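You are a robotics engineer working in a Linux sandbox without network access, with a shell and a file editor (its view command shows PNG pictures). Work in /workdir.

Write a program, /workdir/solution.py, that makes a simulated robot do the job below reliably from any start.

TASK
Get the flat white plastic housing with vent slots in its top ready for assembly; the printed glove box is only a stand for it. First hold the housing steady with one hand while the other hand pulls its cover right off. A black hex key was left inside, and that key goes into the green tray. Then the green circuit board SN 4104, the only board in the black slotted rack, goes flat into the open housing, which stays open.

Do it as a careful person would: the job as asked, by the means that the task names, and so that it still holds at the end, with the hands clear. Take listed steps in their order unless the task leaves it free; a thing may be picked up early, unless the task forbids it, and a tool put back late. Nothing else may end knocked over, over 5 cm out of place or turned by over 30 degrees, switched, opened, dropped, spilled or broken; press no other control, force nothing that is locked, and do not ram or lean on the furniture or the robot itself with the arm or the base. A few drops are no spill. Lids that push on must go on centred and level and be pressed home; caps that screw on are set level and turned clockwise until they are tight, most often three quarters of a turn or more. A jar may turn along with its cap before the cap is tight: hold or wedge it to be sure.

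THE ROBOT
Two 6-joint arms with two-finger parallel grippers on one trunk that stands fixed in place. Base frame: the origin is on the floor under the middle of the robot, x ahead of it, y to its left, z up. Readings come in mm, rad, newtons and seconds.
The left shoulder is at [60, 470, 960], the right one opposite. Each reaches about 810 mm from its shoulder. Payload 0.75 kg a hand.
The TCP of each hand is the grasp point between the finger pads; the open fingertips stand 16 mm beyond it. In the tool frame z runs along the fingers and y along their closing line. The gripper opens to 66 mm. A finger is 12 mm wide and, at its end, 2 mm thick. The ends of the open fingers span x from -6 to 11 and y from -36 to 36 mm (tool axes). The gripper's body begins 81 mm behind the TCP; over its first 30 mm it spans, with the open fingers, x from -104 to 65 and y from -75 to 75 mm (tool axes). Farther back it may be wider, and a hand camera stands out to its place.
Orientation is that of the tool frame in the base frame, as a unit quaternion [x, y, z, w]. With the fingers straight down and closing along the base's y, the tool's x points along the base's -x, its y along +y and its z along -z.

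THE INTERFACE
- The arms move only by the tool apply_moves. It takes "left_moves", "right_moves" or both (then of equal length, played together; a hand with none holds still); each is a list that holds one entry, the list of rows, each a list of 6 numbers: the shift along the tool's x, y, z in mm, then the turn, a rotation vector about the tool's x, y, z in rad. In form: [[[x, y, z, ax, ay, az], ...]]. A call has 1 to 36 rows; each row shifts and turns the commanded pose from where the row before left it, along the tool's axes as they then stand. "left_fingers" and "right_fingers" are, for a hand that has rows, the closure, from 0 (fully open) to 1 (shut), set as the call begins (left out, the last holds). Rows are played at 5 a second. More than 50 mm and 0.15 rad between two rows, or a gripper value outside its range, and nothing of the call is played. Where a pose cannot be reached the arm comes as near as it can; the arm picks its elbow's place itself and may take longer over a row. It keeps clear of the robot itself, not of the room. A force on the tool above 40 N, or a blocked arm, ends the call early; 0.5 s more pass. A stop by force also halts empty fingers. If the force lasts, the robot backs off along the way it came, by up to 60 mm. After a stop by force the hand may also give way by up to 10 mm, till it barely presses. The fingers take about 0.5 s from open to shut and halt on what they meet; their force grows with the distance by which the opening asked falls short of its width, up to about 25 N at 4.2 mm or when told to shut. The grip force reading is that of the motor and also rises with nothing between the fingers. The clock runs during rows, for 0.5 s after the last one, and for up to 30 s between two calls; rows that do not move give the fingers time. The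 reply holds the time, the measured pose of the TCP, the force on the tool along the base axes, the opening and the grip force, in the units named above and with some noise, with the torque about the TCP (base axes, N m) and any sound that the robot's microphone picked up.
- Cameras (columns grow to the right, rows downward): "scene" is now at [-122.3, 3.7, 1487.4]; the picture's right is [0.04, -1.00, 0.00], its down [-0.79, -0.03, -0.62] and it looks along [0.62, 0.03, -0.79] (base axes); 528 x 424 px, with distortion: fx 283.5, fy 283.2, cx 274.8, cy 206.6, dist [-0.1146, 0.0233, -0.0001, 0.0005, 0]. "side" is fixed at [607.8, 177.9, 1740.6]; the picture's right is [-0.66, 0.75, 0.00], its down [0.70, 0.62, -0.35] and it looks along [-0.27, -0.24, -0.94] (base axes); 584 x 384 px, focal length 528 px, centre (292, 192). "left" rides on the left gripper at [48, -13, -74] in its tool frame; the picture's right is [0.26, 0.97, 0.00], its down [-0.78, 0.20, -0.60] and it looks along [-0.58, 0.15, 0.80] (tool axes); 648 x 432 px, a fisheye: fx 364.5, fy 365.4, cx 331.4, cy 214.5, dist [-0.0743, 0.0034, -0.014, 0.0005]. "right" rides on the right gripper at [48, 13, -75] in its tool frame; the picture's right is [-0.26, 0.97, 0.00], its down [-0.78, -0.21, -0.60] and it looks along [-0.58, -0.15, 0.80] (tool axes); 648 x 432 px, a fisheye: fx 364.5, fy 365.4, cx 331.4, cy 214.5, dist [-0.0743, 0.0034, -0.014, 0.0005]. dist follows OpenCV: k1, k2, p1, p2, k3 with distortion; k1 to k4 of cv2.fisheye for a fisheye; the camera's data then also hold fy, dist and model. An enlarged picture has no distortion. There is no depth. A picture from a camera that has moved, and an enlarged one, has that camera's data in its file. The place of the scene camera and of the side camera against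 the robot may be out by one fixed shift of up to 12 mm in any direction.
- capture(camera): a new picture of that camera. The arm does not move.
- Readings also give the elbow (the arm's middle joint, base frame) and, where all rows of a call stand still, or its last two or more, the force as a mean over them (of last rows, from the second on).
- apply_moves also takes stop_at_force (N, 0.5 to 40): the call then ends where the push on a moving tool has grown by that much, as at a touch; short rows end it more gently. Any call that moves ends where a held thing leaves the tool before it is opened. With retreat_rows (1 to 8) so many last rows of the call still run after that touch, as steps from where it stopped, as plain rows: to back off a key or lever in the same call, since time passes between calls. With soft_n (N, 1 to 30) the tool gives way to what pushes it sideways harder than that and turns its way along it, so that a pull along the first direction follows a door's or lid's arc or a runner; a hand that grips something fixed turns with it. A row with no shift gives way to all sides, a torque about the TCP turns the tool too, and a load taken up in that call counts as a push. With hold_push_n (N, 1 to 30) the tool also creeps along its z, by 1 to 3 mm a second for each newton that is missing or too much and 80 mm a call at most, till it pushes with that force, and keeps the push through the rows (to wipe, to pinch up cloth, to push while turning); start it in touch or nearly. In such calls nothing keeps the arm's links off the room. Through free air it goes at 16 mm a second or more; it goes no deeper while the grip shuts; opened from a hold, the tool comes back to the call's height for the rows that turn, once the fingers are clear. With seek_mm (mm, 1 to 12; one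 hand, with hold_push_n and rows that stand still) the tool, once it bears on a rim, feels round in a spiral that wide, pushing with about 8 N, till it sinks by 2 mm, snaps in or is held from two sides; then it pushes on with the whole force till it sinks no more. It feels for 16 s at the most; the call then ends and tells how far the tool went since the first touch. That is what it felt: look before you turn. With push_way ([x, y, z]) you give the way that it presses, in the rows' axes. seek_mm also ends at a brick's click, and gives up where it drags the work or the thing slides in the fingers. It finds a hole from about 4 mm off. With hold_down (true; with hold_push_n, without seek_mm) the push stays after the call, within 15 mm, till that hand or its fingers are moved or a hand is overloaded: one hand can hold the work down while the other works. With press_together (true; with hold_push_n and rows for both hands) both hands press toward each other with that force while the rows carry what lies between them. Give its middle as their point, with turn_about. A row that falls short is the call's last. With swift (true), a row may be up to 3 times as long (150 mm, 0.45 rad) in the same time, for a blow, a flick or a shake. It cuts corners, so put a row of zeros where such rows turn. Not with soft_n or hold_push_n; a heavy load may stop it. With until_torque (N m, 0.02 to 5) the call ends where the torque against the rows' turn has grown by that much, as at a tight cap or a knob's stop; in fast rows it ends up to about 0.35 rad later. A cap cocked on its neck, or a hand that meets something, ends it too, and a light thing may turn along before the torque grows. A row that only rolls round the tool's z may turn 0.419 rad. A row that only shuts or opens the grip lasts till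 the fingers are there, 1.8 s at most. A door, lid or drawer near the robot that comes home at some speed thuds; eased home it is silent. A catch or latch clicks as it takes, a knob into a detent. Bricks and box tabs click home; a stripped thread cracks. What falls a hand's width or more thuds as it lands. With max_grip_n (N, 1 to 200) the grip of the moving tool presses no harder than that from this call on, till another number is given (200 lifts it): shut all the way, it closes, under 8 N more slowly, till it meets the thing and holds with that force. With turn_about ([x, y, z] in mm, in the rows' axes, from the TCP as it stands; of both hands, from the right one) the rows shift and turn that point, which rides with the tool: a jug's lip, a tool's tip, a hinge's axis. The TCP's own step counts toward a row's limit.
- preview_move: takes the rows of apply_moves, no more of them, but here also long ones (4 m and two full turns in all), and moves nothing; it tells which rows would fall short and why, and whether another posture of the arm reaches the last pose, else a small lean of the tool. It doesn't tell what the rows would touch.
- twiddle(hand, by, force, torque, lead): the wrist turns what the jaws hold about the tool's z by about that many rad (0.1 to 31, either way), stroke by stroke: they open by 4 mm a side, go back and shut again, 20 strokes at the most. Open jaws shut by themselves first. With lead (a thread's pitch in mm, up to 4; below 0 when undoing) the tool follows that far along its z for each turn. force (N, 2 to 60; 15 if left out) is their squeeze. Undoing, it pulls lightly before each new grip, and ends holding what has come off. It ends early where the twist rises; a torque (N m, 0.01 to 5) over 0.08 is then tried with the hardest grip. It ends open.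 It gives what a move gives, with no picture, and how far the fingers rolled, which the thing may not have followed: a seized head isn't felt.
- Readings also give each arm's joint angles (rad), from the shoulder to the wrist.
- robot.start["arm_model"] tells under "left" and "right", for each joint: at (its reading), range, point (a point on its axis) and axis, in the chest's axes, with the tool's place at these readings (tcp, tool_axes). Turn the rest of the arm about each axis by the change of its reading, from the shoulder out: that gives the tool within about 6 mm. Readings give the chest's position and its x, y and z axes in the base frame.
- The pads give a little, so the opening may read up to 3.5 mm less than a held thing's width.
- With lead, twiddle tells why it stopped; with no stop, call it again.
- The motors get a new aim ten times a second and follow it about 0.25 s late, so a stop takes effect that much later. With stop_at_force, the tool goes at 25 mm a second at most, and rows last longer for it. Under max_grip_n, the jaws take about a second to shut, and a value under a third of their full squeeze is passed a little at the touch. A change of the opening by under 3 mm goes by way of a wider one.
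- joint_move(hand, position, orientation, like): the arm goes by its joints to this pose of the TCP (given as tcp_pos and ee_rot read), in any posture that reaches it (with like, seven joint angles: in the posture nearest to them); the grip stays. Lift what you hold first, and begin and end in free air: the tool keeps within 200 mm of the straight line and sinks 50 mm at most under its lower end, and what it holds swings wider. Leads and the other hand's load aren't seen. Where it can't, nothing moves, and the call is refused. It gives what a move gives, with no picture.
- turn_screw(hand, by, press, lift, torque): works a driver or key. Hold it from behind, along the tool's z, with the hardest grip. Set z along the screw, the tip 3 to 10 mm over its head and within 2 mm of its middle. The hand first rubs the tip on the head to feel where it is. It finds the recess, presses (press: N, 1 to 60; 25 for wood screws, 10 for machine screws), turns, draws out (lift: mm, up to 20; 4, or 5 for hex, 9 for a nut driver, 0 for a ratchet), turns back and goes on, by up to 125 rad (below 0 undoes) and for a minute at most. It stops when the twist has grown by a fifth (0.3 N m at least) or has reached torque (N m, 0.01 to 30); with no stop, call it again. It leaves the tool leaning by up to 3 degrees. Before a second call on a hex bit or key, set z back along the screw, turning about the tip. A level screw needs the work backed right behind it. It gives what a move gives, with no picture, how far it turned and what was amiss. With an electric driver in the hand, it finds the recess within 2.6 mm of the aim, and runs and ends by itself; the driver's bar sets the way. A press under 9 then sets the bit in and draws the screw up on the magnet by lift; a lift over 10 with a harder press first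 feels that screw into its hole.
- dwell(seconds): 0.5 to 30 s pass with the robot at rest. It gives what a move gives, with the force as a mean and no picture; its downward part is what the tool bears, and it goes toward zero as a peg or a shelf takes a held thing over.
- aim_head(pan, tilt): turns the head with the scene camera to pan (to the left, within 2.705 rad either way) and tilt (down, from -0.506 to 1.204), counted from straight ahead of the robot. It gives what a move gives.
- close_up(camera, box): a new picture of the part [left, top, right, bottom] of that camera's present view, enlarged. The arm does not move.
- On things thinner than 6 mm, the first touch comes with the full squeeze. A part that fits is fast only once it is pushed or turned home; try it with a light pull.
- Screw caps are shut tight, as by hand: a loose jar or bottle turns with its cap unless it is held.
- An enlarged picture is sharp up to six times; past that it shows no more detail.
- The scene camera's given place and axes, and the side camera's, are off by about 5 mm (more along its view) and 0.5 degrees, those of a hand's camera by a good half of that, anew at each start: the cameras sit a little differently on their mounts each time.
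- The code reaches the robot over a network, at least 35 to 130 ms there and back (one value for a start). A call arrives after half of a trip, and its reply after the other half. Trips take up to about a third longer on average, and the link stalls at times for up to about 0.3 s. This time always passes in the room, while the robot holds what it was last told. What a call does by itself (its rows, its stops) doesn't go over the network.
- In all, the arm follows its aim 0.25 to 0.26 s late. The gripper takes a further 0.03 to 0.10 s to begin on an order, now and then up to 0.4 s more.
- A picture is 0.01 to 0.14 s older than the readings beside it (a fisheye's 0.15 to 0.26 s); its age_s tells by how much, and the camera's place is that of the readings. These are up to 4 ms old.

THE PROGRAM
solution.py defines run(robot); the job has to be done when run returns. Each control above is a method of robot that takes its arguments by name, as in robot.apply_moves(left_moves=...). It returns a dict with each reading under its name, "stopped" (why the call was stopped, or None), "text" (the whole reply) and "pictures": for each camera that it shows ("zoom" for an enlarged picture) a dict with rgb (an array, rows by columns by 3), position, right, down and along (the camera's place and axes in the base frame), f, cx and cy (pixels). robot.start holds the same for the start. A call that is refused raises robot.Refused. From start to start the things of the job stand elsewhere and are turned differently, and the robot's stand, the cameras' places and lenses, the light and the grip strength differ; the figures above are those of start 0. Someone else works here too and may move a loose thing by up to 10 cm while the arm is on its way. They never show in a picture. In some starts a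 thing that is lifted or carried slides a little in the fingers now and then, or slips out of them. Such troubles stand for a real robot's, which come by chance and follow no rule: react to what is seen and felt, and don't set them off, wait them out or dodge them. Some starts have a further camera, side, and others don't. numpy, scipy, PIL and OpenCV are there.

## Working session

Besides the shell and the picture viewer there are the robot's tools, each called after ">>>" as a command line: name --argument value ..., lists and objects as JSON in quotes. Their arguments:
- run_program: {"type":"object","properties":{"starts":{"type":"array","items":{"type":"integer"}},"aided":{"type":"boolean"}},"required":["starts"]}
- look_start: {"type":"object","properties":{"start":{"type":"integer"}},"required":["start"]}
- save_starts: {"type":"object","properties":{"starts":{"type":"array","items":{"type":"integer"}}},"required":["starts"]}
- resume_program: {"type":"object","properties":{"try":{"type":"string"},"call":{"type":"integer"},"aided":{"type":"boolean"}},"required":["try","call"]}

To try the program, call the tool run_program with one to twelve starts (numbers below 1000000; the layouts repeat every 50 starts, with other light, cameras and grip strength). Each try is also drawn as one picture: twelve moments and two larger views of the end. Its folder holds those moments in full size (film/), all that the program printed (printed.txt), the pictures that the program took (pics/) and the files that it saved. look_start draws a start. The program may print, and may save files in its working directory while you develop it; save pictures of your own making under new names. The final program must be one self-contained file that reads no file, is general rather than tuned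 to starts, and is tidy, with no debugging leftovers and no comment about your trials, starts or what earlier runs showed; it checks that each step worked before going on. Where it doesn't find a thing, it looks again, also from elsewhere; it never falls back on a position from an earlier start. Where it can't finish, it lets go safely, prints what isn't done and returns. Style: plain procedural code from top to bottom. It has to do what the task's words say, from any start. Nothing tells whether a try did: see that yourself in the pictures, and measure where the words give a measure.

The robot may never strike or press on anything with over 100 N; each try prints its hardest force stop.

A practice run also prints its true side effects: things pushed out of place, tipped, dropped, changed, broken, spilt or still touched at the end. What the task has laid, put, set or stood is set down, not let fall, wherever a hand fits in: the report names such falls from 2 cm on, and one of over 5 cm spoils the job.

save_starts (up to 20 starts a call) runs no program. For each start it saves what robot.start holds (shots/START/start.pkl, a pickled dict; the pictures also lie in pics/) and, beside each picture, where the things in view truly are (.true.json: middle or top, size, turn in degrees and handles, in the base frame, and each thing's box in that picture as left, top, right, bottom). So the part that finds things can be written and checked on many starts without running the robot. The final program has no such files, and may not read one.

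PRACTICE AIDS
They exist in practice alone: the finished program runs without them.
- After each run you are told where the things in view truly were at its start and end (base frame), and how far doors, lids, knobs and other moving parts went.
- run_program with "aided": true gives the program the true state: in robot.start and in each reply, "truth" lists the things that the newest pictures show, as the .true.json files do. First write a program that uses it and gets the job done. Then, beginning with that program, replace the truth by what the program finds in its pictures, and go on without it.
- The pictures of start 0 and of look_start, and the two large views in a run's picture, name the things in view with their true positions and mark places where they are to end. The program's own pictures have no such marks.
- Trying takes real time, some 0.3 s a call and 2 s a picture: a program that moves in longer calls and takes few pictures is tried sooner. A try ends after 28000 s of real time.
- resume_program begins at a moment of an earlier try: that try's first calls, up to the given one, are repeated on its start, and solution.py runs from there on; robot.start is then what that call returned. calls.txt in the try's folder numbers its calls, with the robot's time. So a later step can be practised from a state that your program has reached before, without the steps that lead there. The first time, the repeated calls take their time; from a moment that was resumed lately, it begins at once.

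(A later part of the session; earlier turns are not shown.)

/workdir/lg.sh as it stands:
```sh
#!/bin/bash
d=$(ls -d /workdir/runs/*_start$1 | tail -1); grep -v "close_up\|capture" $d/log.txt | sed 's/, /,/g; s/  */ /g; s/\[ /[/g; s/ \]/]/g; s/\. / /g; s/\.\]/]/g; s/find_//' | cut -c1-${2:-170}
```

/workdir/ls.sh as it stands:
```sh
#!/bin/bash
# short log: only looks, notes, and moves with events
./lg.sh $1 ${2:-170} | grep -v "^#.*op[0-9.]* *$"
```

```bash
cd /workdir; sed -n 260,600p src/p4.py
```

```text
    camera = close_up(hand, housing[:3, 3], 105)
    seen = find_rim_close_by(camera, housing)
    if seen is not None:
        calibrate(hand, seen, housing)
    return placed(hand, camera)


KEY_GRIPS = [((x, 0, 0), 0, abs(x) / 3) for x in (0, 12, -14, 26, 40)] + [((-34, 24, 0), 1, 20)]


def key_grip(key, boxes):
    """The easiest pose for the left hand astride an arm of the key and clear of the boxes, and the opening for it."""
    options = sorted((doubt + 1.5 * abs(skew) + ((pitch - 75) / 6) ** 2 + 2 * abs(lean) + 2 * (20 - width),
                      place, axis, back + skew, pitch, lean, width) for place, axis, doubt in KEY_GRIPS
                     for back in (0, 180) for skew in (0, 10, -10, 20, -20) for lean in (0, 10, -10)
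                     for pitch in (45, 52, 60, 70, 80, 90, 100, 110, 120, 130) for width in (20, 14))
    best, least = None, np.inf
    for cost, place, axis, azimuth, pitch, lean, width in options:
        if cost > least:
            break
        arm = key[:3, axis]
        axes = turn(arm, lean) @ pointing(np.degrees(np.arctan2(arm[1], arm[0])) + azimuth, pitch, 180)
        grip = pose(axes, at(key, place) + Z * (lowest_corner(axes) + abs(axes[2, 1]) * width / 2 - 2.5))
        cost += 15 * intrusion(at(grip, hand_points(width)), boxes)
        cost += (strain('left', grip, shifted(grip, Z * 70)) / 10) ** 2 if cost < least else 0
        best, least = ((grip, width), cost) if cost < least else (best, least)
    if least > 220:
        raise RuntimeError('the key lies where the hand cannot grip it')
    return best


def looking_down(place, aside):
    """Axes in which the left hand easily looks at a place."""
    options = [pose(pointing(aside - 90, pitch, 180), place + [0, 50, 60]) for pitch in (70, 60, 50, 40)]
    easy = first_reachable('left', options, 570)
    return options[-1] if easy is None else easy


def look_for_key(housing, tray):
    """The key's pose. It is sought in the housing, beside it and in the tray, from three sides."""
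    for aside in (0, 30, -25):
        axes = looking_down(housing[:3, 3], aside)
        key = find_key(look_into_housing('left', axes, housing), shifted(housing, Z * FLOOR_Z), HALF_WIDTH - 10)
        for part in (0.5, 1):
            if key is None:
                place = (1 - part) * housing[:3, 3] + part * tray[:3, 3]
                go_to_view('left', axes, place, STATE['top'] + 20)
                camera = close_up('left', place, 160)
                keys = (find_key(camera, pose(origin=[*place[:2], STATE['top'] + level]), 120, LEVEL)
                        for level in (BENCH_Z, STAND_Z))
                key = next((key for key in keys if key is not None), None)
        if key is not None:
            return key
    raise RuntimeError('the key is not in sight')


def pick_key(key, grip, width):
    """Lifts the key, after a look from close by. Returns its middle's pose in the hand, or None without it."""
    travel('left', shifted(grip, Z * 45), OPENING)
    seen = fit_key(close_up('left', key[:3, 3], 70), key)
    if seen is not None:
        key, grip = seen, seen @ inv(key) @ grip
    move('left', shifted(grip, Z * 34), width=width)
    move('left', shifted(grip, Z * 14), 8, 2)
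    if lower_onto('left', grip, 10) < 10:
        move('left', hand_pose('left'))
        set_fingers('left', 0)
    shift_hand('left', Z * 12, 5)
    shift_hand('left', Z * 45, 10)
    return inv(grip) @ pose(origin=at(key, KEY_MIDDLE)) if holds_key() else None


def holds_key():
    return 1.5 < opening('left') < 9


def look_at_tray(axes, tray, housing, load):
    """The tray's pose as the left hand sees it, and the picture."""
    for _ in range(3):
        go_to_view('left', axes, tray[:3, 3], STATE['top'] - 5, None, load)
        camera = close_up('left', tray[:3, 3], 200)
        guess, tray = tray, find_tray(camera, pose(origin=tray[:3, 3]), 200)
        if tray is None:
            park('left')
            tray = survey_tray(housing)
        elif norm(tray[:3, 3] - guess[:3, 3]) < 35:
            break
    return tray, camera


def place_key(held, tray, housing):
    """Sets the held key down in the middle of the tray. Returns the tray's pose and the key's, if it shows there."""
    in_tray = shifted(tray, Z * (TRAY_FLOOR - TRAY_HEIGHT + 2.5))
    options = [pose(turn(Z, angle), in_tray[:3, 3]) @ inv(held) for angle in range(0, 360, 10)]
    lay = min(options, key=lambda lay: (strain('left', lay, shifted(lay, Z * 130)) / 10) ** 2
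              + 15 * norm(rotvec(lay @ inv(hand_pose('left')))))
    seen, _ = look_at_tray(lay, tray, housing, at(held, [[x, y, -2.5] for x in (-50, 50) for y in (-50, 50)]))
    lay = shifted(lay, seen[:3, 3] - tray[:3, 3])
    if holds_key():
        move('left', shifted(lay, Z * 45), 15)
        move('left', shifted(lay, Z * 16), 8, 4)
        lower_onto('left', lay, 14)
        shift_hand('left', Z)
        set_fingers('left', 18)
        shift_hand('left', Z * 60, 10)
    set_fingers('left', OPENING, 2)
    tray, camera = look_at_tray(lay, seen, housing, NOTHING)
    return tray, find_key(camera, shifted(tray, Z * (TRAY_FLOOR - TRAY_HEIGHT)), 60)


def lies_in(key, tray):
    return key is not None and np.abs(at(inv(tray) @ key, KEY_EDGES[:, :3])[:, :2]).max() < TRAY_HALF


def move_key():
    """Takes the key to the tray from wherever it lies. Tells whether it is there."""
    housing = survey_open_housing()
    tray = survey_tray(housing)
    key = look_for_key(housing, tray)
    if not lies_in(key, tray):
        boxes = housing_boxes(housing, key) + [(tray, *np.array([-1, 1, -1, 1]) * (TRAY_HALF + 6), 3)]
        held = pick_key(key, *key_grip(key, boxes))
        if held is not None:
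            tray, key = place_key(held, tray, housing)
    return lies_in(key, tray)


# ---------------------------------------------------------------- the circuit board

BOARD_GRIPS = (((10.0, 3.3), 0, 26.5, 0), ((20.8, 12.0), 90, 35.5, 0), ((13.0, -6.5), 90, 17.0, 10))
BOARD_PARTS = [(pose(), *part) for part in (
    (21.5, 38.5, 0.5, 23.5, 14), (33, 46, -40, -19, 9), (8, 16, 32, 40, 11), (31, 39, 39, 47, 11),
    (11, 19, -50, -42, 11), (-46, -15, -39, 35, 4))]
BOARD_CORNERS = np.array([[x, y, -BOARD_THICKNESS] for x in (-BOARD_DEPTH, BOARD_DEPTH) for y in (-BOARD_WIDTH, BOARD_WIDTH)])


def in_rack(points, board, camera):
    """Whether a point beside the board and below the rack's top shows black, so that it may be in the rack."""
    x, y, _ = at(inv(board), points).T
    low = (points[:, 2] < STATE['top'] + BENCH_Z + RACK_HEIGHT + 6) & ((abs(x) > BOARD_DEPTH) | (abs(y) > BOARD_WIDTH))
    return low.any() and map_coordinates(camera['grey'], project(camera, points[low]).T[::-1], order=0).min() < 90


def laid_board(housing, flip, slope):
    """The board's pose on the housing's floor; with a slope, the edge far from the right shoulder is raised."""
    outward = unit((housing[:3, 3] - shoulder('right')) * [1, 1, 0])
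    board = pose(turn(np.cross(outward, Z), slope) @ housing[:3, :3] @ turn(Z, flip), housing[:3, 3])
    return shifted(board, Z * (housing[2, 3] + FLOOR_Z - at(board, BOARD_CORNERS)[:, 2].min()))


def board_holds():
    """The ways to hold the board by its tall parts: the hand's pose on it, the span and how doubtful it is."""
    for middle, azimuth, span, doubt in BOARD_GRIPS:
        for back in (0, 180):
            for pitch in (65, 75, 60, 55, 85, 51, 47, 95, 105, 115, 125, 132):
                axes = pointing(azimuth + back, pitch, 180)
                hold = pose(axes, [*middle, 1.5 + lowest_corner(axes)])
                if max(intrusion(at(hold, hand_points(span + gap)), BOARD_PARTS) for gap in (0, 7, 14)) < 0.5:
                    yield hold, span, doubt + ((pitch - 70) / 6) ** 2


def plan_board(board, camera, housing):
    """The easiest way to hold the board for both its taking and its laying: hand on board, span, flip and slope."""
    best, least, boxes = None, np.inf, housing_boxes(housing, housing)
    for hold, span, doubt in board_holds():
        taking = strain('right', board @ hold, shifted(board @ hold, Z * 110))
        if taking == np.inf or in_rack(at(board @ hold, hand_points(span + 14)), board, camera):
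            continue
        for flip in (0, 180):
            for slope in (0, 3, 6, 9, 12, 15):
                laying = laid_board(housing, flip, slope) @ hold
                cost = doubt + (taking / 12) ** 2 + 5 * slope
                cost += (strain('right', laying, shifted(laying, Z * 45)) / 10) ** 2 if cost < least else 0
                if cost < least and not intrusion(at(laying, hand_points(span + 8)), boxes):
                    cost += 15 * np.abs(solve('right', laying) - solve('right', board @ hold)).max()
                    best, least = ((hold, span, flip, slope), cost) if cost < least else (best, least)
    if best is None:
        raise RuntimeError('the board lies where the hand cannot grip it')
    return best


def look_at_board(hold, guess):
    """The board's pose as the right hand sees it when turned for the hold."""
    half, headings = 120, range(-8, 9, 4)
    for _ in range(4):
        floor = max(guess[2, 3] + 45, STATE['top'] + BENCH_Z + RACK_HEIGHT + 20)
        go_to_view('right', guess @ hold, guess[:3, 3], floor)
        seen = find_board(close_up('right', guess[:3, 3], half), guess, half, (-25, 0, 25), headings)
        if seen is None:
            half, headings = 200, range(0, 360, 8)
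            continue
        seen = levelled(seen) if tilt(seen) < 5 else seen
        if norm(rotvec(seen @ inv(guess))) < 0.15 and norm((seen - guess)[:3, 3]) < 25:
            return seen
        guess, half, headings = seen, 120, range(-8, 9, 4)
    raise RuntimeError('the right camera does not find the board')


def board_close_by(expected, stiffness=FREE):
    """The pose of a board that is in the right hand or just under it, or None."""
    return find_board(close_up('right', expected[:3, 3], 85), expected, 105, (0,), range(-8, 9, 4), stiffness)


def holds_board(span):
    return abs(opening('right') - span) < 5


def pick_board(board, hold, span):
    """Lifts the board, after a look from close by. Tells whether the hand holds it."""
    travel('right', shifted(board @ hold, Z * 40), OPENING)
    seen = board_close_by(board, HARDLY_TURNED * 10)
    if seen is None:
        return False
    grip = seen @ hold
    move('right', shifted(grip, Z * 30), width=span + 14)
    move('right', shifted(grip, Z * 18), 8, 1.5)
    if lower_onto('right', grip, 0) < 5:
        set_fingers('right', 0)
    if not holds_board(span):
        set_fingers('right', span + 14)
    shift_hand('right', Z * 12, 4)
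    shift_hand('right', Z * max(30, STATE['top'] + 25 - tip('right')[2]), 10)
    return holds_board(span)


def lower_board(hold, span, laid):
    """Lowers the held board to the pose laid. Tells whether it got past the rim; if not, it is lifted again."""
    held = inv(hold)
    travel('right', shifted(laid @ hold, Z * 50), load=at(held, BOARD_CORNERS), step=15)
    if not holds_board(span):
        raise RuntimeError('the board has slipped out of the hand')
    seen = board_close_by(hand_pose('right') @ held)
    target = laid @ (hold if seen is None else inv(seen) @ hand_pose('right'))
    move('right', shifted(target, Z * 34), 8, 1.2)
    press_to('right', shifted(target, Z * 16), 4)
    if lag('right')[2] > -4.5 and lower_onto('right', target, 8) < 10:
        return True
    shift_hand('right', Z * 30, 8)
    return False


def place_board(hold, span, flip, slope):
    """Sets the held board down in the housing, whose place is checked first, and lets go."""
    beside = hand_pose('right')
    for _ in range(3):
        if lower_board(hold, span, laid_board(survey_open_housing(), flip, slope)):
            set_fingers('right', span + 8)
            shift_hand('right', Z * 50, 8)
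            return
        travel('right', beside, load=at(inv(hold), BOARD_CORNERS), step=15)
    raise RuntimeError("the board does not get past the housing's rim")


def board_lies_in(housing):
    """Whether the scene camera shows the board flat on the housing's floor."""
    floor = shifted(housing, Z * FLOOR_Z)
    board = find_board(scene_close_up(floor[:3, 3], 110), floor, 110, (0, 20), (-4, 0, 4, 176, 180, 184))
    if board is None:
        return False
    STATE['dbg'] = (inv(floor) @ board)[:3, 3]
    print('board in housing', STATE.pop('dbg'), tilt(board))
    return tilt(board) < 5 and norm((board - floor)[:3, 3]) < 18


def move_board():
    """Lays the board into the housing from wherever it lies. Tells whether it lies flat there."""
    housing = survey_open_housing()
    if board_lies_in(housing):
        return True
    board, camera = survey_board(housing)
    hold, _, flip, _ = plan_board(board, camera, housing)
    look_into_housing('right', laid_board(housing, flip, 0) @ hold, housing)
    board = look_at_board(hold, board)
    hold, span, flip, slope = plan_board(board, camera, housing)
    if not pick_board(board, hold, span):
        return False
    place_board(hold, span, flip, slope)
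    park('right')
    return board_lies_in(survey_open_housing())


# ---------------------------------------------------------------- the job

def let_go(hand):
    """Sets down what the hand still holds, and takes the hand away."""
    if ARMS[hand]['closure'] == 1 and opening(hand) > 1.5:
        while lag(hand)[2] > -3.5 or not ARMS[hand]['loaded']:
            if tip(hand)[2] < STATE['top'] + BENCH_Z or not nudge(hand, -3 * Z):
                break
        set_fingers(hand, min(opening(hand) + 12, OPENING))
        shift_hand(hand, Z * 50, 10)
    park(hand)


def attempt(step, *arguments):
    """Runs a step. Tells whether it worked."""
    try:
        return step(*arguments)
    except (RuntimeError, STATE['robot'].Refused) as trouble:
        print(f'Trouble: {trouble}.')
        return False


def run(robot):
    set_up(robot)
    steps = [(check_cameras, 2, 'get the hands ready'), (open_housing, 3, 'take the cover off'),
             (move_key, 6, 'put the key into the tray'), (move_board, 6, 'lay the board into the housing')]
    for index, (step, tries, _) in enumerate(steps):
        for _ in range(tries):
            done = attempt(step)
            for hand in SIDE:
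                attempt(let_go, hand)
            if done:
                break
        else:
            print('Not done:', ', '.join(task for _, _, task in steps[index:]) + '.')
            return
    print('Done: the cover is off, the key is in the tray and the board lies in the housing.')
```

```bash
cd /workdir; for s in 26 25 14; do ./ls.sh $s | sed -n '/== lay_cover/,/== move_key/p' | head -14; done; ./ls.sh 26 | sed -n '/== move_board/,$p'
```

```text
== lay_cover
#88 123s l n3 [497 331 1011] lag[0.9 -0.9 0.1] d452 F9 op4.9 C[495,272,984]/-90/10 
#89 129s l n25 [493 687 960] lag[0.8 0.2 2.9] d566 F25 op4.9 C[510,632,932]/-74/12 
#91 133s l n8 [493 688 910] lag[0.9 -0.1 2.6] d555 F27 op4.9 C[505,638,865]/-75/31 
#92 134s l n5 [493 686 889] lag[1 1 -0.5] d551 F3 op4.9 C[505,637,843]/-75/32 
#93 136s l n0 [493 686 888] lag[0.9 1.2 -0.2] d551 F4 op14.2 C[505,637,839]/-75/31 
#94 137s l n0 [493 686 888] lag[1.1 1.2 -0.1] d551 F4 op30.3 C[504,639,835]/-75/27 
#95 138s l n0 [493 686 888] lag[1.2 1.4 0.1] d551 F2 op65.9 C[503,643,827]/-75/20 
#96 141s lP n13 [495 680 867] lag[0.7 1.1 0.8] d534 F25 op65.9 C[504,639,821]/-75/14 
#97 145s lP n14 [493 684 839] lag[2 1.7 0.5] d517 F23 op65.9 C[502,642,810]/-74/6 
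#98 147s lP n7 [485 713 834] lag[1.5 1.6 -0] d519 F6 op65.9 C[495,671,810]/-74/6 
#99 149s l n5 [483 712 953] lag[2 1.5 0.3] d547 F9 op65.9 C[494,672,803]/-74/0 
#100 152s rP n9 [454 1 904] lag[1.1 -0.2 0] d507 F22 op3.0 H[470,64,884]/-89/3 
#101 153s r n0 [453 1 906] lag[1.6 -0.6 -2.6] d507 F17 op14.2 H[470,65,880]/-89/0 
== lay_cover
#81 116s l n3 [362 273 1015] lag[0.4 -0.4 2.7] d306 F11 op5.0 C[370,226,989]/-92/8 
#82 122s l n25 [425 626 963] lag[-0 0.4 2] d513 F21 op5.0 C[429,578,936]/-91/11 
#84 125s l n8 [425 627 916] lag[-0.4 -0 -0.6] d495 F23 op5.0 C[427,585,871]/-91/31 
#85 127s l n6 [425 626 890] lag[-0.6 0.4 0.3] d492 F5 op5.0 C[427,584,845]/-91/31 
#86 128s l n0 [425 626 888] lag[-0.7 1.1 1.8] d492 F7 op14.1 C[428,583,839]/-91/31 
#87 129s l n0 [425 625 888] lag[-0.5 1.2 2] d491 F2 op29.9 C[427,584,836]/-91/27 
#88 130s l n0 [425 625 887] lag[-0.1 1.7 2.7] d491 F5 op66.1 C[427,588,827]/-91/20 
#89 134s lP n13 [425 619 871] lag[-0.3 0.9 -1.5] d467 F18 op66.1 C[427,585,822]/-91/16 
#90 138s lP n14 [425 624 842] lag[-0.2 1.1 -0.7] d442 F20 op66.1 C[427,589,811]/-90/6 
#91 140s lP n7 [424 653 837] lag[0.9 1.5 -0.8] d443 F9 op66.1 C[424,618,811]/-91/6 
#92 142s l n5 [422 654 958] lag[1.7 -0.8 -0.9] d475 F9 op66.1 C[424,625,803]/-91/0 
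 12 cover None 
== move_key
== lay_cover
#100 137s l n4 [331 167 1009] lag[1.2 0 0.7] d300 F10 op5.0 C[340,111,990]/-90/9 
#101 142s l n23 [336 499 1000] lag[0.7 -0.7 1.9] d372 F13 op5.0 C[343,444,981]/-90/11 
#102 144s l n3 [336 495 957] lag[0.8 2.6 1.2] d363 F6 op5.0 C[342,440,936]/-90/12 
#103 146s l n8 [337 495 906] lag[-0.2 2.8 1.4] d350 F15 op5.0 C[342,446,869]/-90/31 
#104 148s l n5 [336 496 884] lag[1 1.8 -1.5] d346 F7 op5.0 C[340,447,847]/-90/32 
#105 149s l n0 [336 496 884] lag[0.9 1.8 -0.9] d345 F6 op14.0 C[340,447,841]/-90/32 
#106 150s l n0 [336 496 883] lag[1.2 1.8 -0.7] d345 F7 op30.2 C[340,449,837]/-90/29 
#107 151s l n0 [335 496 883] lag[1.6 1.8 -0.7] d345 F7 op65.9 C[340,453,829]/-90/21 
#108 154s lP n13 [336 489 862] lag[1.1 2.1 0.7] d327 F15 op65.9 C[340,449,822]/-90/15 
#109 158s lP n14 [336 495 835] lag[0.8 1.6 -0.7] d309 F15 op65.9 C[340,454,812]/-90/8 
#110 160s lP n7 [336 525 830] lag[0.9 1.5 -0.9] d310 F7 op65.9 C[340,484,812]/-90/7 
#111 162s l n5 [332 523 947] lag[3.5 2.4 2.6] d351 F9 op65.9 C[340,486,803]/-90/0 
 14 cover None 
== move_board
 23 rim [476.7 70.1 919.6] h0.4 t0.0 5.4 
 24 board None (0.32,0.24,1) 
 25 board [500.4 -172.3 830] h89.8 t0.3 (0.78,0.89,1) 
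 = plan_board (array([0.6, 0 ,-0.8]),26.5,0,15)
 26 rim_close_by [477 70.8 917] h0.7 t0.3 14.6 
 = calibrate right [0.3 0.6 -2.6] [0.2 -0.2 0.3] -> [-1.3 -0.8 -0.6 4.5 2 1.2] [9.1 2.9 13.6]
 27 board [501.2 -167.7 831.4] h90.7 t1.0 (0.88,0.89,1) 
 = plan_board (array([0.6, 0 ,-0.8]),26.5,0,15)
== pick_board
 28 board [500.8 -168 830.6] h90.6 t1.2 (0.86,0.79,1) 
#174 289s r n4 [497 -156 848] lag[-0.1 -1 -0.5] d465 F9 op25.7 B[493,-175,827]/1/0 
#175 292s r n10 [496 -155 946] lag[0.6 -0.4 -1.2] d484 F9 op25.7 B[494,-175,924]/1/1 
 29 rim [475.6 71.2 919.6] h0.6 t0.0 5.8 
== lower_board
#179 297s r n2 [496 -156 964] lag[0.5 0.6 -0.9] d489 F9 op25.7 B[494,-175,943]/1/1 
#181 309s r n52 [484 74 985] lag[0.9 -0.3 -1.1] d592 F19 op25.7 B[468,65,963]/-88/14 
#182 310s r n2 [483 75 971] lag[1.4 -1.1 -1.8] d588 F29 op25.7 B[467,66,949]/-88/14 
 30 board [472.7 73 964.1] h0.9 t14.0 (0.59,0.57,1) 
#184 325s r n3 [485 74 959] lag[0.5 -0.9 -4.8] d582 F31 op25.7 B[469,65,937]/-88/15 
#185 326s r n1 [484 75 952] lag[1.6 -1.4 2.1] d581 F18 op25.7 B[467,65,930]/-88/14 
#186 327s r n1 [485 73 953] lag[0.2 -0.2 1] d582 F17 op25.7 B[469,64,931]/-88/15 
#187 329s rP n5 [487 72 937] lag[-1.7 1.4 -0.9] d577 F6 op25.7 B[470,63,914]/-88/15 
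#188 331s rP n4 [487 73 922] lag[-1.6 0.5 -0.5] d576 F7 op25.7 B[470,63,900]/-88/15 
#191 334s r n0 [487 72 917] lag[-1.9 1.1 0.1] d574 F6 op34.5 B[472,66,878]/-89/0 
 31 rim [476.7 70.1 919.6] h0.4 t0.0 6.0 
 32 board [480 71.7 890.7] h0.6 t0.4 (0.77,0.9,1) 
board in housing [3.3 1.6 1.1] 0.35367949740109894
Done: the cover is off,the key is in the tray and the board lies in the housing.
real time 642.6541931629181
```

>>> run_program --starts '[51,87,68,82,94,79,98,72]' --aided true

```text
start 51: the program ran to its end; ended at 337 s after 190 calls; force stops 0; side effects: housing/cap on the floor; picture: runs/032_start51/film.png
truly, at the start (base frame, mm): board housing middle [490.0, 113.0, 880.0], turned -90.0 degrees; green pass tray top [462.0, 392.0, 804.0], turned -137.0 degrees; circuit board middle [508.0, -157.0, 868.0], turned -90.0 degrees; near housing well top [490.0, 113.0, 870.0], turned -90.0 degrees; housing cover middle [490.0, 113.0, 897.0], turned -90.0 degrees; box of nitrile gloves middle [490.0, 113.0, 833.0], turned -90.0 degrees; board rack middle [490.0, -157.0, 830.0], turned -90.0 degrees; pass tray middle [462.0, 392.0, 812.0], turned -137.0 degrees; belt direction switch middle [678.0, 350.0, 886.0], turned to -25.0 degrees (shut -25.0, open 25.0)
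truly, at the end (base frame, mm): board housing middle [471.0, 82.0, 880.0], turned -89.0 degrees; hex key middle [461.0, 390.0, 806.0], turned -89.0 degrees; green pass tray top [462.0, 392.0, 804.0], turned -137.0 degrees; circuit board middle [471.0, 81.0, 878.0], turned -89.0 degrees; near housing well top [471.0, 82.0, 870.0], turned -89.0 degrees; pass tray middle [462.0, 392.0, 812.0], turned -137.0 degrees
truly, parts that move: belt direction switch turns from -25 (shut) to 25 (open) degrees: -25 at the start, -25 to -25 on the way, -25 at the end; belt stop button slides from 0 (shut) to 4 (open) mm: -0 at the start, -0 to -0 on the way, -0 at the end; shuttle switch turns from -25 (shut) to 25 (open) degrees: -25 at the start, -25 to -25 on the way, -25 at the end; belt start button slides from 0 (shut) to 4 (open) mm: -0 at the start, -0 to -0 on the way, -0 at the end; reset button slides from 0 (shut) to 4 (open) mm: -0 at the start, -0 to -0 on the way, -0 at the end; belt speed dial turns from 0 (shut) to 180 (open) degrees: 90 at the start, 90 to 90 on the way, 90 at the end; main switch turns from 0 (shut) to 90 (open) degrees: 90 at the start, 90 to 90 on the way, 90 at the end; firmware button slides from 0 (shut) to 4 (open) mm: -0 at the start, -0 to -0 on the way, -0 at the end
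Done: the cover is off, the key is in the tray and the board lies in the housing.

start 87: the program ran to its end; ended at 433 s after 237 calls; force stops 0; side effects: none; picture: runs/032_start87/film.png
truly, at the start (base frame, mm): board housing middle [310.0, 50.0, 880.0], turned -90.0 degrees; green pass tray top [327.0, 333.0, 804.0], turned -13.0 degrees; circuit board middle [328.0, -220.0, 868.0], turned -90.0 degrees; near housing well top [310.0, 50.0, 870.0], turned -90.0 degrees; housing cover middle [310.0, 50.0, 897.0], turned -90.0 degrees; box of nitrile gloves middle [310.0, 50.0, 833.0], turned -90.0 degrees; board rack middle [310.0, -220.0, 830.0], turned -90.0 degrees; pass tray middle [327.0, 333.0, 812.0], turned -13.0 degrees; radio module middle [502.0, 175.0, 819.0], turned -2.0 degrees; belt direction switch middle [578.0, 350.0, 886.0], turned to -25.0 degrees (shut -25.0, open 25.0); parts tray middle [502.0, 80.0, 811.0], turned -90.0 degrees; belt stop button middle [590.0, 410.0, 868.0], slid to -0.0 (shut 0.0, open 4.0); shuttle switch middle [653.0, 350.0, 886.0], turned to -25.0 degrees (shut -25.0, open 25.0); belt start button middle [590.0, 465.0, 868.0], slid to -0.0 (shut 0.0, open 4.0); reset button middle [662.0, 410.0, 868.0], slid to -0.0 (shut 0.0, open 4.0); main switch middle [595.0, 535.0, 874.0], turned to 90.0 degrees (shut 0.0, open 90.0)
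truly, at the end (base frame, mm): board housing middle [311.0, 51.0, 880.0], turned -89.0 degrees; hex key middle [325.0, 333.0, 806.0], turned -89.0 degrees; green pass tray top [327.0, 333.0, 804.0], turned -13.0 degrees; circuit board middle [310.0, 53.0, 878.0], turned -89.0 degrees; near housing well top [311.0, 51.0, 870.0], turned -89.0 degrees; housing cover middle [410.0, 523.0, 803.0], turned -60.0 degrees; pass tray middle [327.0, 333.0, 812.0], turned -13.0 degrees; main switch middle [595.0, 535.0, 874.0], turned to 90.0 degrees (shut 0.0, open 90.0); belt start button middle [590.0, 465.0, 868.0], slid to -0.0 (shut 0.0, open 4.0)
truly, parts that move: belt direction switch turns from -25 (shut) to 25 (open) degrees: -25 at the start, -25 to -25 on the way, -25 at the end; belt stop button slides from 0 (shut) to 4 (open) mm: -0 at the start, -0 to -0 on the way, -0 at the end; shuttle switch turns from -25 (shut) to 25 (open) degrees: -25 at the start, -25 to -25 on the way, -25 at the end; belt start button slides from 0 (shut) to 4 (open) mm: -0 at the start, -0 to -0 on the way, -0 at the end; reset button slides from 0 (shut) to 4 (open) mm: -0 at the start, -0 to -0 on the way, -0 at the end; main switch turns from 0 (shut) to 90 (open) degrees: 90 at the start, 90 to 90 on the way, 90 at the end; kitchen scale tare button slides from 0 (shut) to 2 (open) mm: -0 at the start, -0 to -0 on the way, -0 at the end; belt speed dial turns from 0 (shut) to 180 (open) degrees: 90 at the start, 90 to 90 on the way, 90 at the end
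Done: the cover is off, the key is in the tray and the board lies in the housing.

start 68: the program ran to its end; ended at 328 s after 198 calls; force stops 3, the hardest at 40 N; side effects: none; picture: runs/032_start68/film.png
truly, at the start (base frame, mm): board housing middle [367.0, 100.0, 880.0], turned -90.0 degrees; green pass tray top [444.0, 389.0, 804.0], turned -23.0 degrees; circuit board middle [519.0, -124.0, 808.0], turned 64.0 degrees; near housing well top [367.0, 100.0, 870.0], turned -90.0 degrees; housing cover middle [367.0, 100.0, 897.0], turned -90.0 degrees; board rack middle [367.0, -170.0, 830.0], turned -90.0 degrees; box of nitrile gloves middle [367.0, 100.0, 833.0], turned -90.0 degrees; pass tray middle [444.0, 389.0, 812.0], turned -23.0 degrees; parts tray middle [559.0, 130.0, 811.0], turned -90.0 degrees; belt direction switch middle [628.0, 400.0, 886.0], turned to -25.0 degrees (shut -25.0, open 25.0); radio module middle [559.0, 225.0, 819.0], turned -2.0 degrees; belt stop button middle [640.0, 460.0, 868.0], slid to -0.0 (shut 0.0, open 4.0); firmware button middle [635.0, -295.0, 833.0], slid to -0.0 (shut 0.0, open 4.0); shuttle switch middle [703.0, 400.0, 886.0], turned to -25.0 degrees (shut -25.0, open 25.0); belt start button middle [640.0, 515.0, 868.0], slid to -0.0 (shut 0.0, open 4.0)
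truly, at the end (base frame, mm): board housing middle [353.0, 82.0, 880.0], turned -90.0 degrees; hex key middle [449.0, 388.0, 806.0], turned -84.0 degrees; green pass tray top [450.0, 389.0, 804.0], turned -23.0 degrees; circuit board middle [353.0, 81.0, 878.0], turned 91.0 degrees; near housing well top [353.0, 82.0, 870.0], turned -90.0 degrees; housing cover middle [443.0, 653.0, 803.0], turned -91.0 degrees; pass tray middle [450.0, 389.0, 812.0], turned -23.0 degrees
truly, parts that move: belt direction switch turns from -25 (shut) to 25 (open) degrees: -25 at the start, -25 to -25 on the way, -25 at the end; belt stop button slides from 0 (shut) to 4 (open) mm: -0 at the start, -0 to -0 on the way, -0 at the end; firmware button slides from 0 (shut) to 4 (open) mm: -0 at the start, -0 to -0 on the way, -0 at the end; shuttle switch turns from -25 (shut) to 25 (open) degrees: -25 at the start, -25 to -25 on the way, -25 at the end; belt start button slides from 0 (shut) to 4 (open) mm: -0 at the start, -0 to -0 on the way, -0 at the end; reset button slides from 0 (shut) to 4 (open) mm: -0 at the start, -0 to -0 on the way, -0 at the end; main switch turns from 0 (shut) to 90 (open) degrees: 90 at the start, 90 to 90 on the way, 90 at the end; emergency stop button slides from 0 (shut) to 8 (open) mm: 0 at the start, 0 to 0 on the way, 0 at the end
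Done: the cover is off, the key is in the tray and the board lies in the housing.

start 82: the program ran to its end; ended at 355 s after 191 calls; force stops 0; side effects: none; picture: runs/032_start82/film.png
truly, at the start (base frame, mm): board housing middle [378.0, 50.0, 880.0], turned -90.0 degrees; green pass tray top [403.0, 308.0, 804.0], turned -90.0 degrees; circuit board middle [351.0, -218.0, 814.0], turned 0.0 degrees; near housing well top [378.0, 50.0, 870.0], turned -90.0 degrees; board rack middle [378.0, -220.0, 830.0], turned -90.0 degrees; housing cover middle [378.0, 50.0, 897.0], turned -90.0 degrees; box of nitrile gloves middle [378.0, 50.0, 833.0], turned -90.0 degrees; pass tray middle [403.0, 308.0, 812.0], turned -90.0 degrees; parts tray middle [570.0, 80.0, 811.0], turned -90.0 degrees; radio module middle [570.0, 175.0, 819.0], turned -2.0 degrees; firmware button middle [635.0, -345.0, 833.0], slid to -0.0 (shut 0.0, open 4.0); belt direction switch middle [628.0, 350.0, 886.0], turned to -25.0 degrees (shut -25.0, open 25.0)
truly, at the end (base frame, mm): board housing middle [379.0, 43.0, 880.0], turned -90.0 degrees; hex key middle [401.0, 303.0, 806.0], turned -97.0 degrees; green pass tray top [403.0, 308.0, 804.0], turned -90.0 degrees; circuit board middle [380.0, 43.0, 878.0], turned -89.0 degrees; near housing well top [379.0, 43.0, 870.0], turned -90.0 degrees; housing cover middle [415.0, 556.0, 803.0], turned -91.0 degrees; pass tray middle [403.0, 308.0, 812.0], turned -90.0 degrees
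truly, parts that move: firmware button slides from 0 (shut) to 4 (open) mm: -0 at the start, -0 to -0 on the way, -0 at the end; belt direction switch turns from -25 (shut) to 25 (open) degrees: -25 at the start, -25 to -25 on the way, -25 at the end; belt stop button slides from 0 (shut) to 4 (open) mm: -0 at the start, -0 to -0 on the way, -0 at the end; belt start button slides from 0 (shut) to 4 (open) mm: -0 at the start, -0 to -0 on the way, -0 at the end; reset button slides from 0 (shut) to 4 (open) mm: -0 at the start, -0 to -0 on the way, -0 at the end; belt speed dial turns from 0 (shut) to 180 (open) degrees: 90 at the start, 90 to 90 on the way, 90 at the end; shuttle switch turns from -25 (shut) to 25 (open) degrees: -25 at the start, -25 to -25 on the way, -25 at the end; main switch turns from 0 (shut) to 90 (open) degrees: 90 at the start, 90 to 90 on the way, 90 at the end
Done: the cover is off, the key is in the tray and the board lies in the housing.

start 94: the program ran to its end; ended at 589 s after 333 calls; force stops 0; side effects: hex key on the floor; hex key was dropped, not set down; picture: runs/032_start94/film.png
truly, at the start (base frame, mm): board housing middle [373.0, 50.0, 880.0], turned -90.0 degrees; green pass tray top [355.0, 256.0, 804.0], turned 90.0 degrees; circuit board middle [352.0, -218.0, 814.0], turned 0.0 degrees; near housing well top [373.0, 50.0, 870.0], turned -90.0 degrees; housing cover middle [373.0, 50.0, 897.0], turned -90.0 degrees; box of nitrile gloves middle [373.0, 50.0, 833.0], turned -90.0 degrees; board rack middle [373.0, -220.0, 830.0], turned -90.0 degrees; pass tray middle [355.0, 256.0, 812.0], turned 90.0 degrees; radio module middle [565.0, 175.0, 819.0], turned -2.0 degrees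; parts tray middle [565.0, 80.0, 811.0], turned -90.0 degrees; belt direction switch middle [628.0, 350.0, 886.0], turned to -25.0 degrees (shut -25.0, open 25.0); firmware button middle [635.0, -345.0, 833.0], slid to -0.0 (shut 0.0, open 4.0)
truly, at the end (base frame, mm): board housing middle [369.0, 46.0, 880.0], turned -90.0 degrees; hex key middle [-107.0, 526.0, 2.0], turned 7.0 degrees; green pass tray top [355.0, 256.0, 804.0], turned 89.0 degrees; circuit board middle [352.0, -218.0, 814.0], turned 0.0 degrees; near housing well top [369.0, 46.0, 870.0], turned -90.0 degrees; housing cover middle [427.0, 445.0, 803.0], turned -91.0 degrees; pass tray middle [355.0, 256.0, 812.0], turned 89.0 degrees
truly, parts that move: belt direction switch turns from -25 (shut) to 25 (open) degrees: -25 at the start, -25 to -25 on the way, -25 at the end; firmware button slides from 0 (shut) to 4 (open) mm: -0 at the start, -0 to -0 on the way, -0 at the end; belt stop button slides from 0 (shut) to 4 (open) mm: -0 at the start, -0 to -0 on the way, -0 at the end; shuttle switch turns from -25 (shut) to 25 (open) degrees: -25 at the start, -25 to -25 on the way, -25 at the end; belt start button slides from 0 (shut) to 4 (open) mm: -0 at the start, -0 to -0 on the way, -0 at the end; reset button slides from 0 (shut) to 4 (open) mm: -0 at the start, -0 to -0 on the way, -0 at the end; belt speed dial turns from 0 (shut) to 180 (open) degrees: 90 at the start, 90 to 90 on the way, 90 at the end; main switch turns from 0 (shut) to 90 (open) degrees: 90 at the start, 90 to 90 on the way, 90 at the end
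Trouble: the key is not in sight.
Trouble: the key is not in sight.
Not done: put the key into the tray, lay the board into the housing.

start 79: the program ran to its end; ended at 640 s after 375 calls; force stops 0; side effects: none; picture: runs/032_start79/film.png
truly, at the start (base frame, mm): board housing middle [390.0, 134.0, 880.0], turned -90.0 degrees; green pass tray top [369.0, 404.0, 804.0], turned -58.0 degrees; circuit board middle [439.0, -274.0, 808.0], turned -93.0 degrees; near housing well top [390.0, 134.0, 870.0], turned -90.0 degrees; board rack middle [390.0, -136.0, 830.0], turned -90.0 degrees; housing cover middle [390.0, 134.0, 897.0], turned -90.0 degrees; pass tray middle [369.0, 404.0, 812.0], turned -58.0 degrees; belt direction switch middle [578.0, 350.0, 886.0], turned to -25.0 degrees (shut -25.0, open 25.0); box of nitrile gloves middle [390.0, 134.0, 833.0], turned -90.0 degrees; belt stop button middle [590.0, 410.0, 868.0], slid to -0.0 (shut 0.0, open 4.0); radio module middle [582.0, 259.0, 819.0], turned -2.0 degrees; belt start button middle [590.0, 465.0, 868.0], slid to -0.0 (shut 0.0, open 4.0); shuttle switch middle [653.0, 350.0, 886.0], turned to -25.0 degrees (shut -25.0, open 25.0); parts tray middle [582.0, 164.0, 811.0], turned -90.0 degrees; reset button middle [662.0, 410.0, 868.0], slid to -0.0 (shut 0.0, open 4.0); belt speed dial middle [662.0, 465.0, 872.0], turned to 90.0 degrees (shut 0.0, open 180.0)
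truly, at the end (base frame, mm): board housing middle [373.0, 102.0, 880.0], turned -90.0 degrees; hex key middle [383.0, 429.0, 806.0], turned -103.0 degrees; green pass tray top [369.0, 404.0, 804.0], turned -58.0 degrees; circuit board middle [439.0, -274.0, 808.0], turned -93.0 degrees; near housing well top [373.0, 102.0, 870.0], turned -90.0 degrees; pass tray middle [369.0, 404.0, 812.0], turned -58.0 degrees; housing cover middle [410.0, 314.0, 823.0], turned -88.0 degrees
truly, parts that move: belt direction switch turns from -25 (shut) to 25 (open) degrees: -25 at the start, -25 to -25 on the way, -25 at the end; belt stop button slides from 0 (shut) to 4 (open) mm: -0 at the start, -0 to -0 on the way, -0 at the end; belt start button slides from 0 (shut) to 4 (open) mm: -0 at the start, -0 to -0 on the way, -0 at the end; shuttle switch turns from -25 (shut) to 25 (open) degrees: -25 at the start, -25 to -25 on the way, -25 at the end; reset button slides from 0 (shut) to 4 (open) mm: -0 at the start, -0 to -0 on the way, -0 at the end; belt speed dial turns from 0 (shut) to 180 (open) degrees: 90 at the start, 90 to 90 on the way, 90 at the end; firmware button slides from 0 (shut) to 4 (open) mm: -0 at the start, -0 to -0 on the way, -0 at the end; main switch turns from 0 (shut) to 90 (open) degrees: 90 at the start, 90 to 90 on the way, 90 at the end
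Trouble: the left arm cannot reach [394. 678. 951.].
Not done: put the key into the tray, lay the board into the housing.

start 98: the program ran to its end; ended at 575 s after 309 calls; force stops 0; side effects: none; picture: runs/032_start98/film.png
truly, at the start (base frame, mm): board housing middle [356.0, 100.0, 880.0], turned -90.0 degrees; green pass tray top [421.0, 375.0, 804.0], turned -83.0 degrees; circuit board middle [516.0, -194.0, 808.0], turned -98.0 degrees; near housing well top [356.0, 100.0, 870.0], turned -90.0 degrees; housing cover middle [356.0, 100.0, 897.0], turned -90.0 degrees; board rack middle [356.0, -170.0, 830.0], turned -90.0 degrees; box of nitrile gloves middle [356.0, 100.0, 833.0], turned -90.0 degrees; pass tray middle [421.0, 375.0, 812.0], turned -83.0 degrees; radio module middle [548.0, 225.0, 819.0], turned -2.0 degrees; parts tray middle [548.0, 130.0, 811.0], turned -90.0 degrees; belt direction switch middle [628.0, 400.0, 886.0], turned to -25.0 degrees (shut -25.0, open 25.0); belt stop button middle [640.0, 460.0, 868.0], slid to -0.0 (shut 0.0, open 4.0); shuttle switch middle [703.0, 400.0, 886.0], turned to -25.0 degrees (shut -25.0, open 25.0)
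truly, at the end (base frame, mm): board housing middle [351.0, 92.0, 880.0], turned -88.0 degrees; hex key middle [420.0, 369.0, 806.0], turned -95.0 degrees; green pass tray top [421.0, 375.0, 804.0], turned -83.0 degrees; circuit board middle [521.0, -186.0, 808.0], turned -96.0 degrees; near housing well top [351.0, 92.0, 870.0], turned -88.0 degrees; housing cover middle [425.0, 612.0, 803.0], turned -90.0 degrees; pass tray middle [421.0, 375.0, 812.0], turned -83.0 degrees
truly, parts that move: belt direction switch turns from -25 (shut) to 25 (open) degrees: -25 at the start, -25 to -25 on the way, -25 at the end; belt stop button slides from 0 (shut) to 4 (open) mm: -0 at the start, -0 to -0 on the way, -0 at the end; shuttle switch turns from -25 (shut) to 25 (open) degrees: -25 at the start, -25 to -25 on the way, -25 at the end; belt start button slides from 0 (shut) to 4 (open) mm: -0 at the start, -0 to -0 on the way, -0 at the end; reset button slides from 0 (shut) to 4 (open) mm: -0 at the start, -0 to -0 on the way, -0 at the end; firmware button slides from 0 (shut) to 4 (open) mm: -0 at the start, -0 to -0 on the way, -0 at the end; main switch turns from 0 (shut) to 90 (open) degrees: 90 at the start, 90 to 90 on the way, 90 at the end; kitchen scale tare button slides from 0 (shut) to 2 (open) mm: -0 at the start, -0 to -0 on the way, -0 at the end
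Not done: lay the board into the housing.

start 72: the program ran to its end; ended at 346 s after 197 calls; force stops 0; side effects: none; picture: runs/032_start72/film.png
truly, at the start (base frame, mm): board housing middle [440.0, 104.0, 880.0], turned -90.0 degrees; green pass tray top [452.0, 418.0, 804.0], turned -5.0 degrees; circuit board middle [459.0, -166.0, 868.0], turned -90.0 degrees; near housing well top [440.0, 104.0, 870.0], turned -90.0 degrees; housing cover middle [440.0, 104.0, 897.0], turned -90.0 degrees; board rack middle [440.0, -166.0, 830.0], turned -90.0 degrees; box of nitrile gloves middle [440.0, 104.0, 833.0], turned -90.0 degrees; pass tray middle [452.0, 418.0, 812.0], turned -5.0 degrees; belt direction switch middle [628.0, 350.0, 886.0], turned to -25.0 degrees (shut -25.0, open 25.0); belt stop button middle [640.0, 410.0, 868.0], slid to -0.0 (shut 0.0, open 4.0); radio module middle [632.0, 229.0, 819.0], turned -2.0 degrees; belt start button middle [640.0, 465.0, 868.0], slid to -0.0 (shut 0.0, open 4.0); parts tray middle [632.0, 134.0, 811.0], turned -90.0 degrees; shuttle switch middle [703.0, 350.0, 886.0], turned to -25.0 degrees (shut -25.0, open 25.0); main switch middle [645.0, 535.0, 874.0], turned to 90.0 degrees (shut 0.0, open 90.0); reset button middle [712.0, 410.0, 868.0], slid to -0.0 (shut 0.0, open 4.0)
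truly, at the end (base frame, mm): board housing middle [418.0, 69.0, 880.0], turned -90.0 degrees; hex key middle [452.0, 416.0, 806.0], turned -91.0 degrees; green pass tray top [452.0, 418.0, 804.0], turned -5.0 degrees; circuit board middle [420.0, 68.0, 878.0], turned -90.0 degrees; near housing well top [418.0, 69.0, 870.0], turned -90.0 degrees; housing cover middle [451.0, 637.0, 803.0], turned -75.0 degrees; pass tray middle [452.0, 418.0, 812.0], turned -5.0 degrees
truly, parts that move: belt direction switch turns from -25 (shut) to 25 (open) degrees: -25 at the start, -25 to -25 on the way, -25 at the end; belt stop button slides from 0 (shut) to 4 (open) mm: -0 at the start, -0 to -0 on the way, -0 at the end; belt start button slides from 0 (shut) to 4 (open) mm: -0 at the start, -0 to -0 on the way, -0 at the end; shuttle switch turns from -25 (shut) to 25 (open) degrees: -25 at the start, -25 to -25 on the way, -25 at the end; main switch turns from 0 (shut) to 90 (open) degrees: 90 at the start, 90 to 90 on the way, 90 at the end; reset button slides from 0 (shut) to 4 (open) mm: -0 at the start, -0 to -0 on the way, -0 at the end; belt speed dial turns from 0 (shut) to 180 (open) degrees: 90 at the start, 90 to 90 on the way, 90 at the end; firmware button slides from 0 (shut) to 4 (open) mm: -0 at the start, -0 to -0 on the way, -0 at the end
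Done: the cover is off, the key is in the tray and the board lies in the housing.
```

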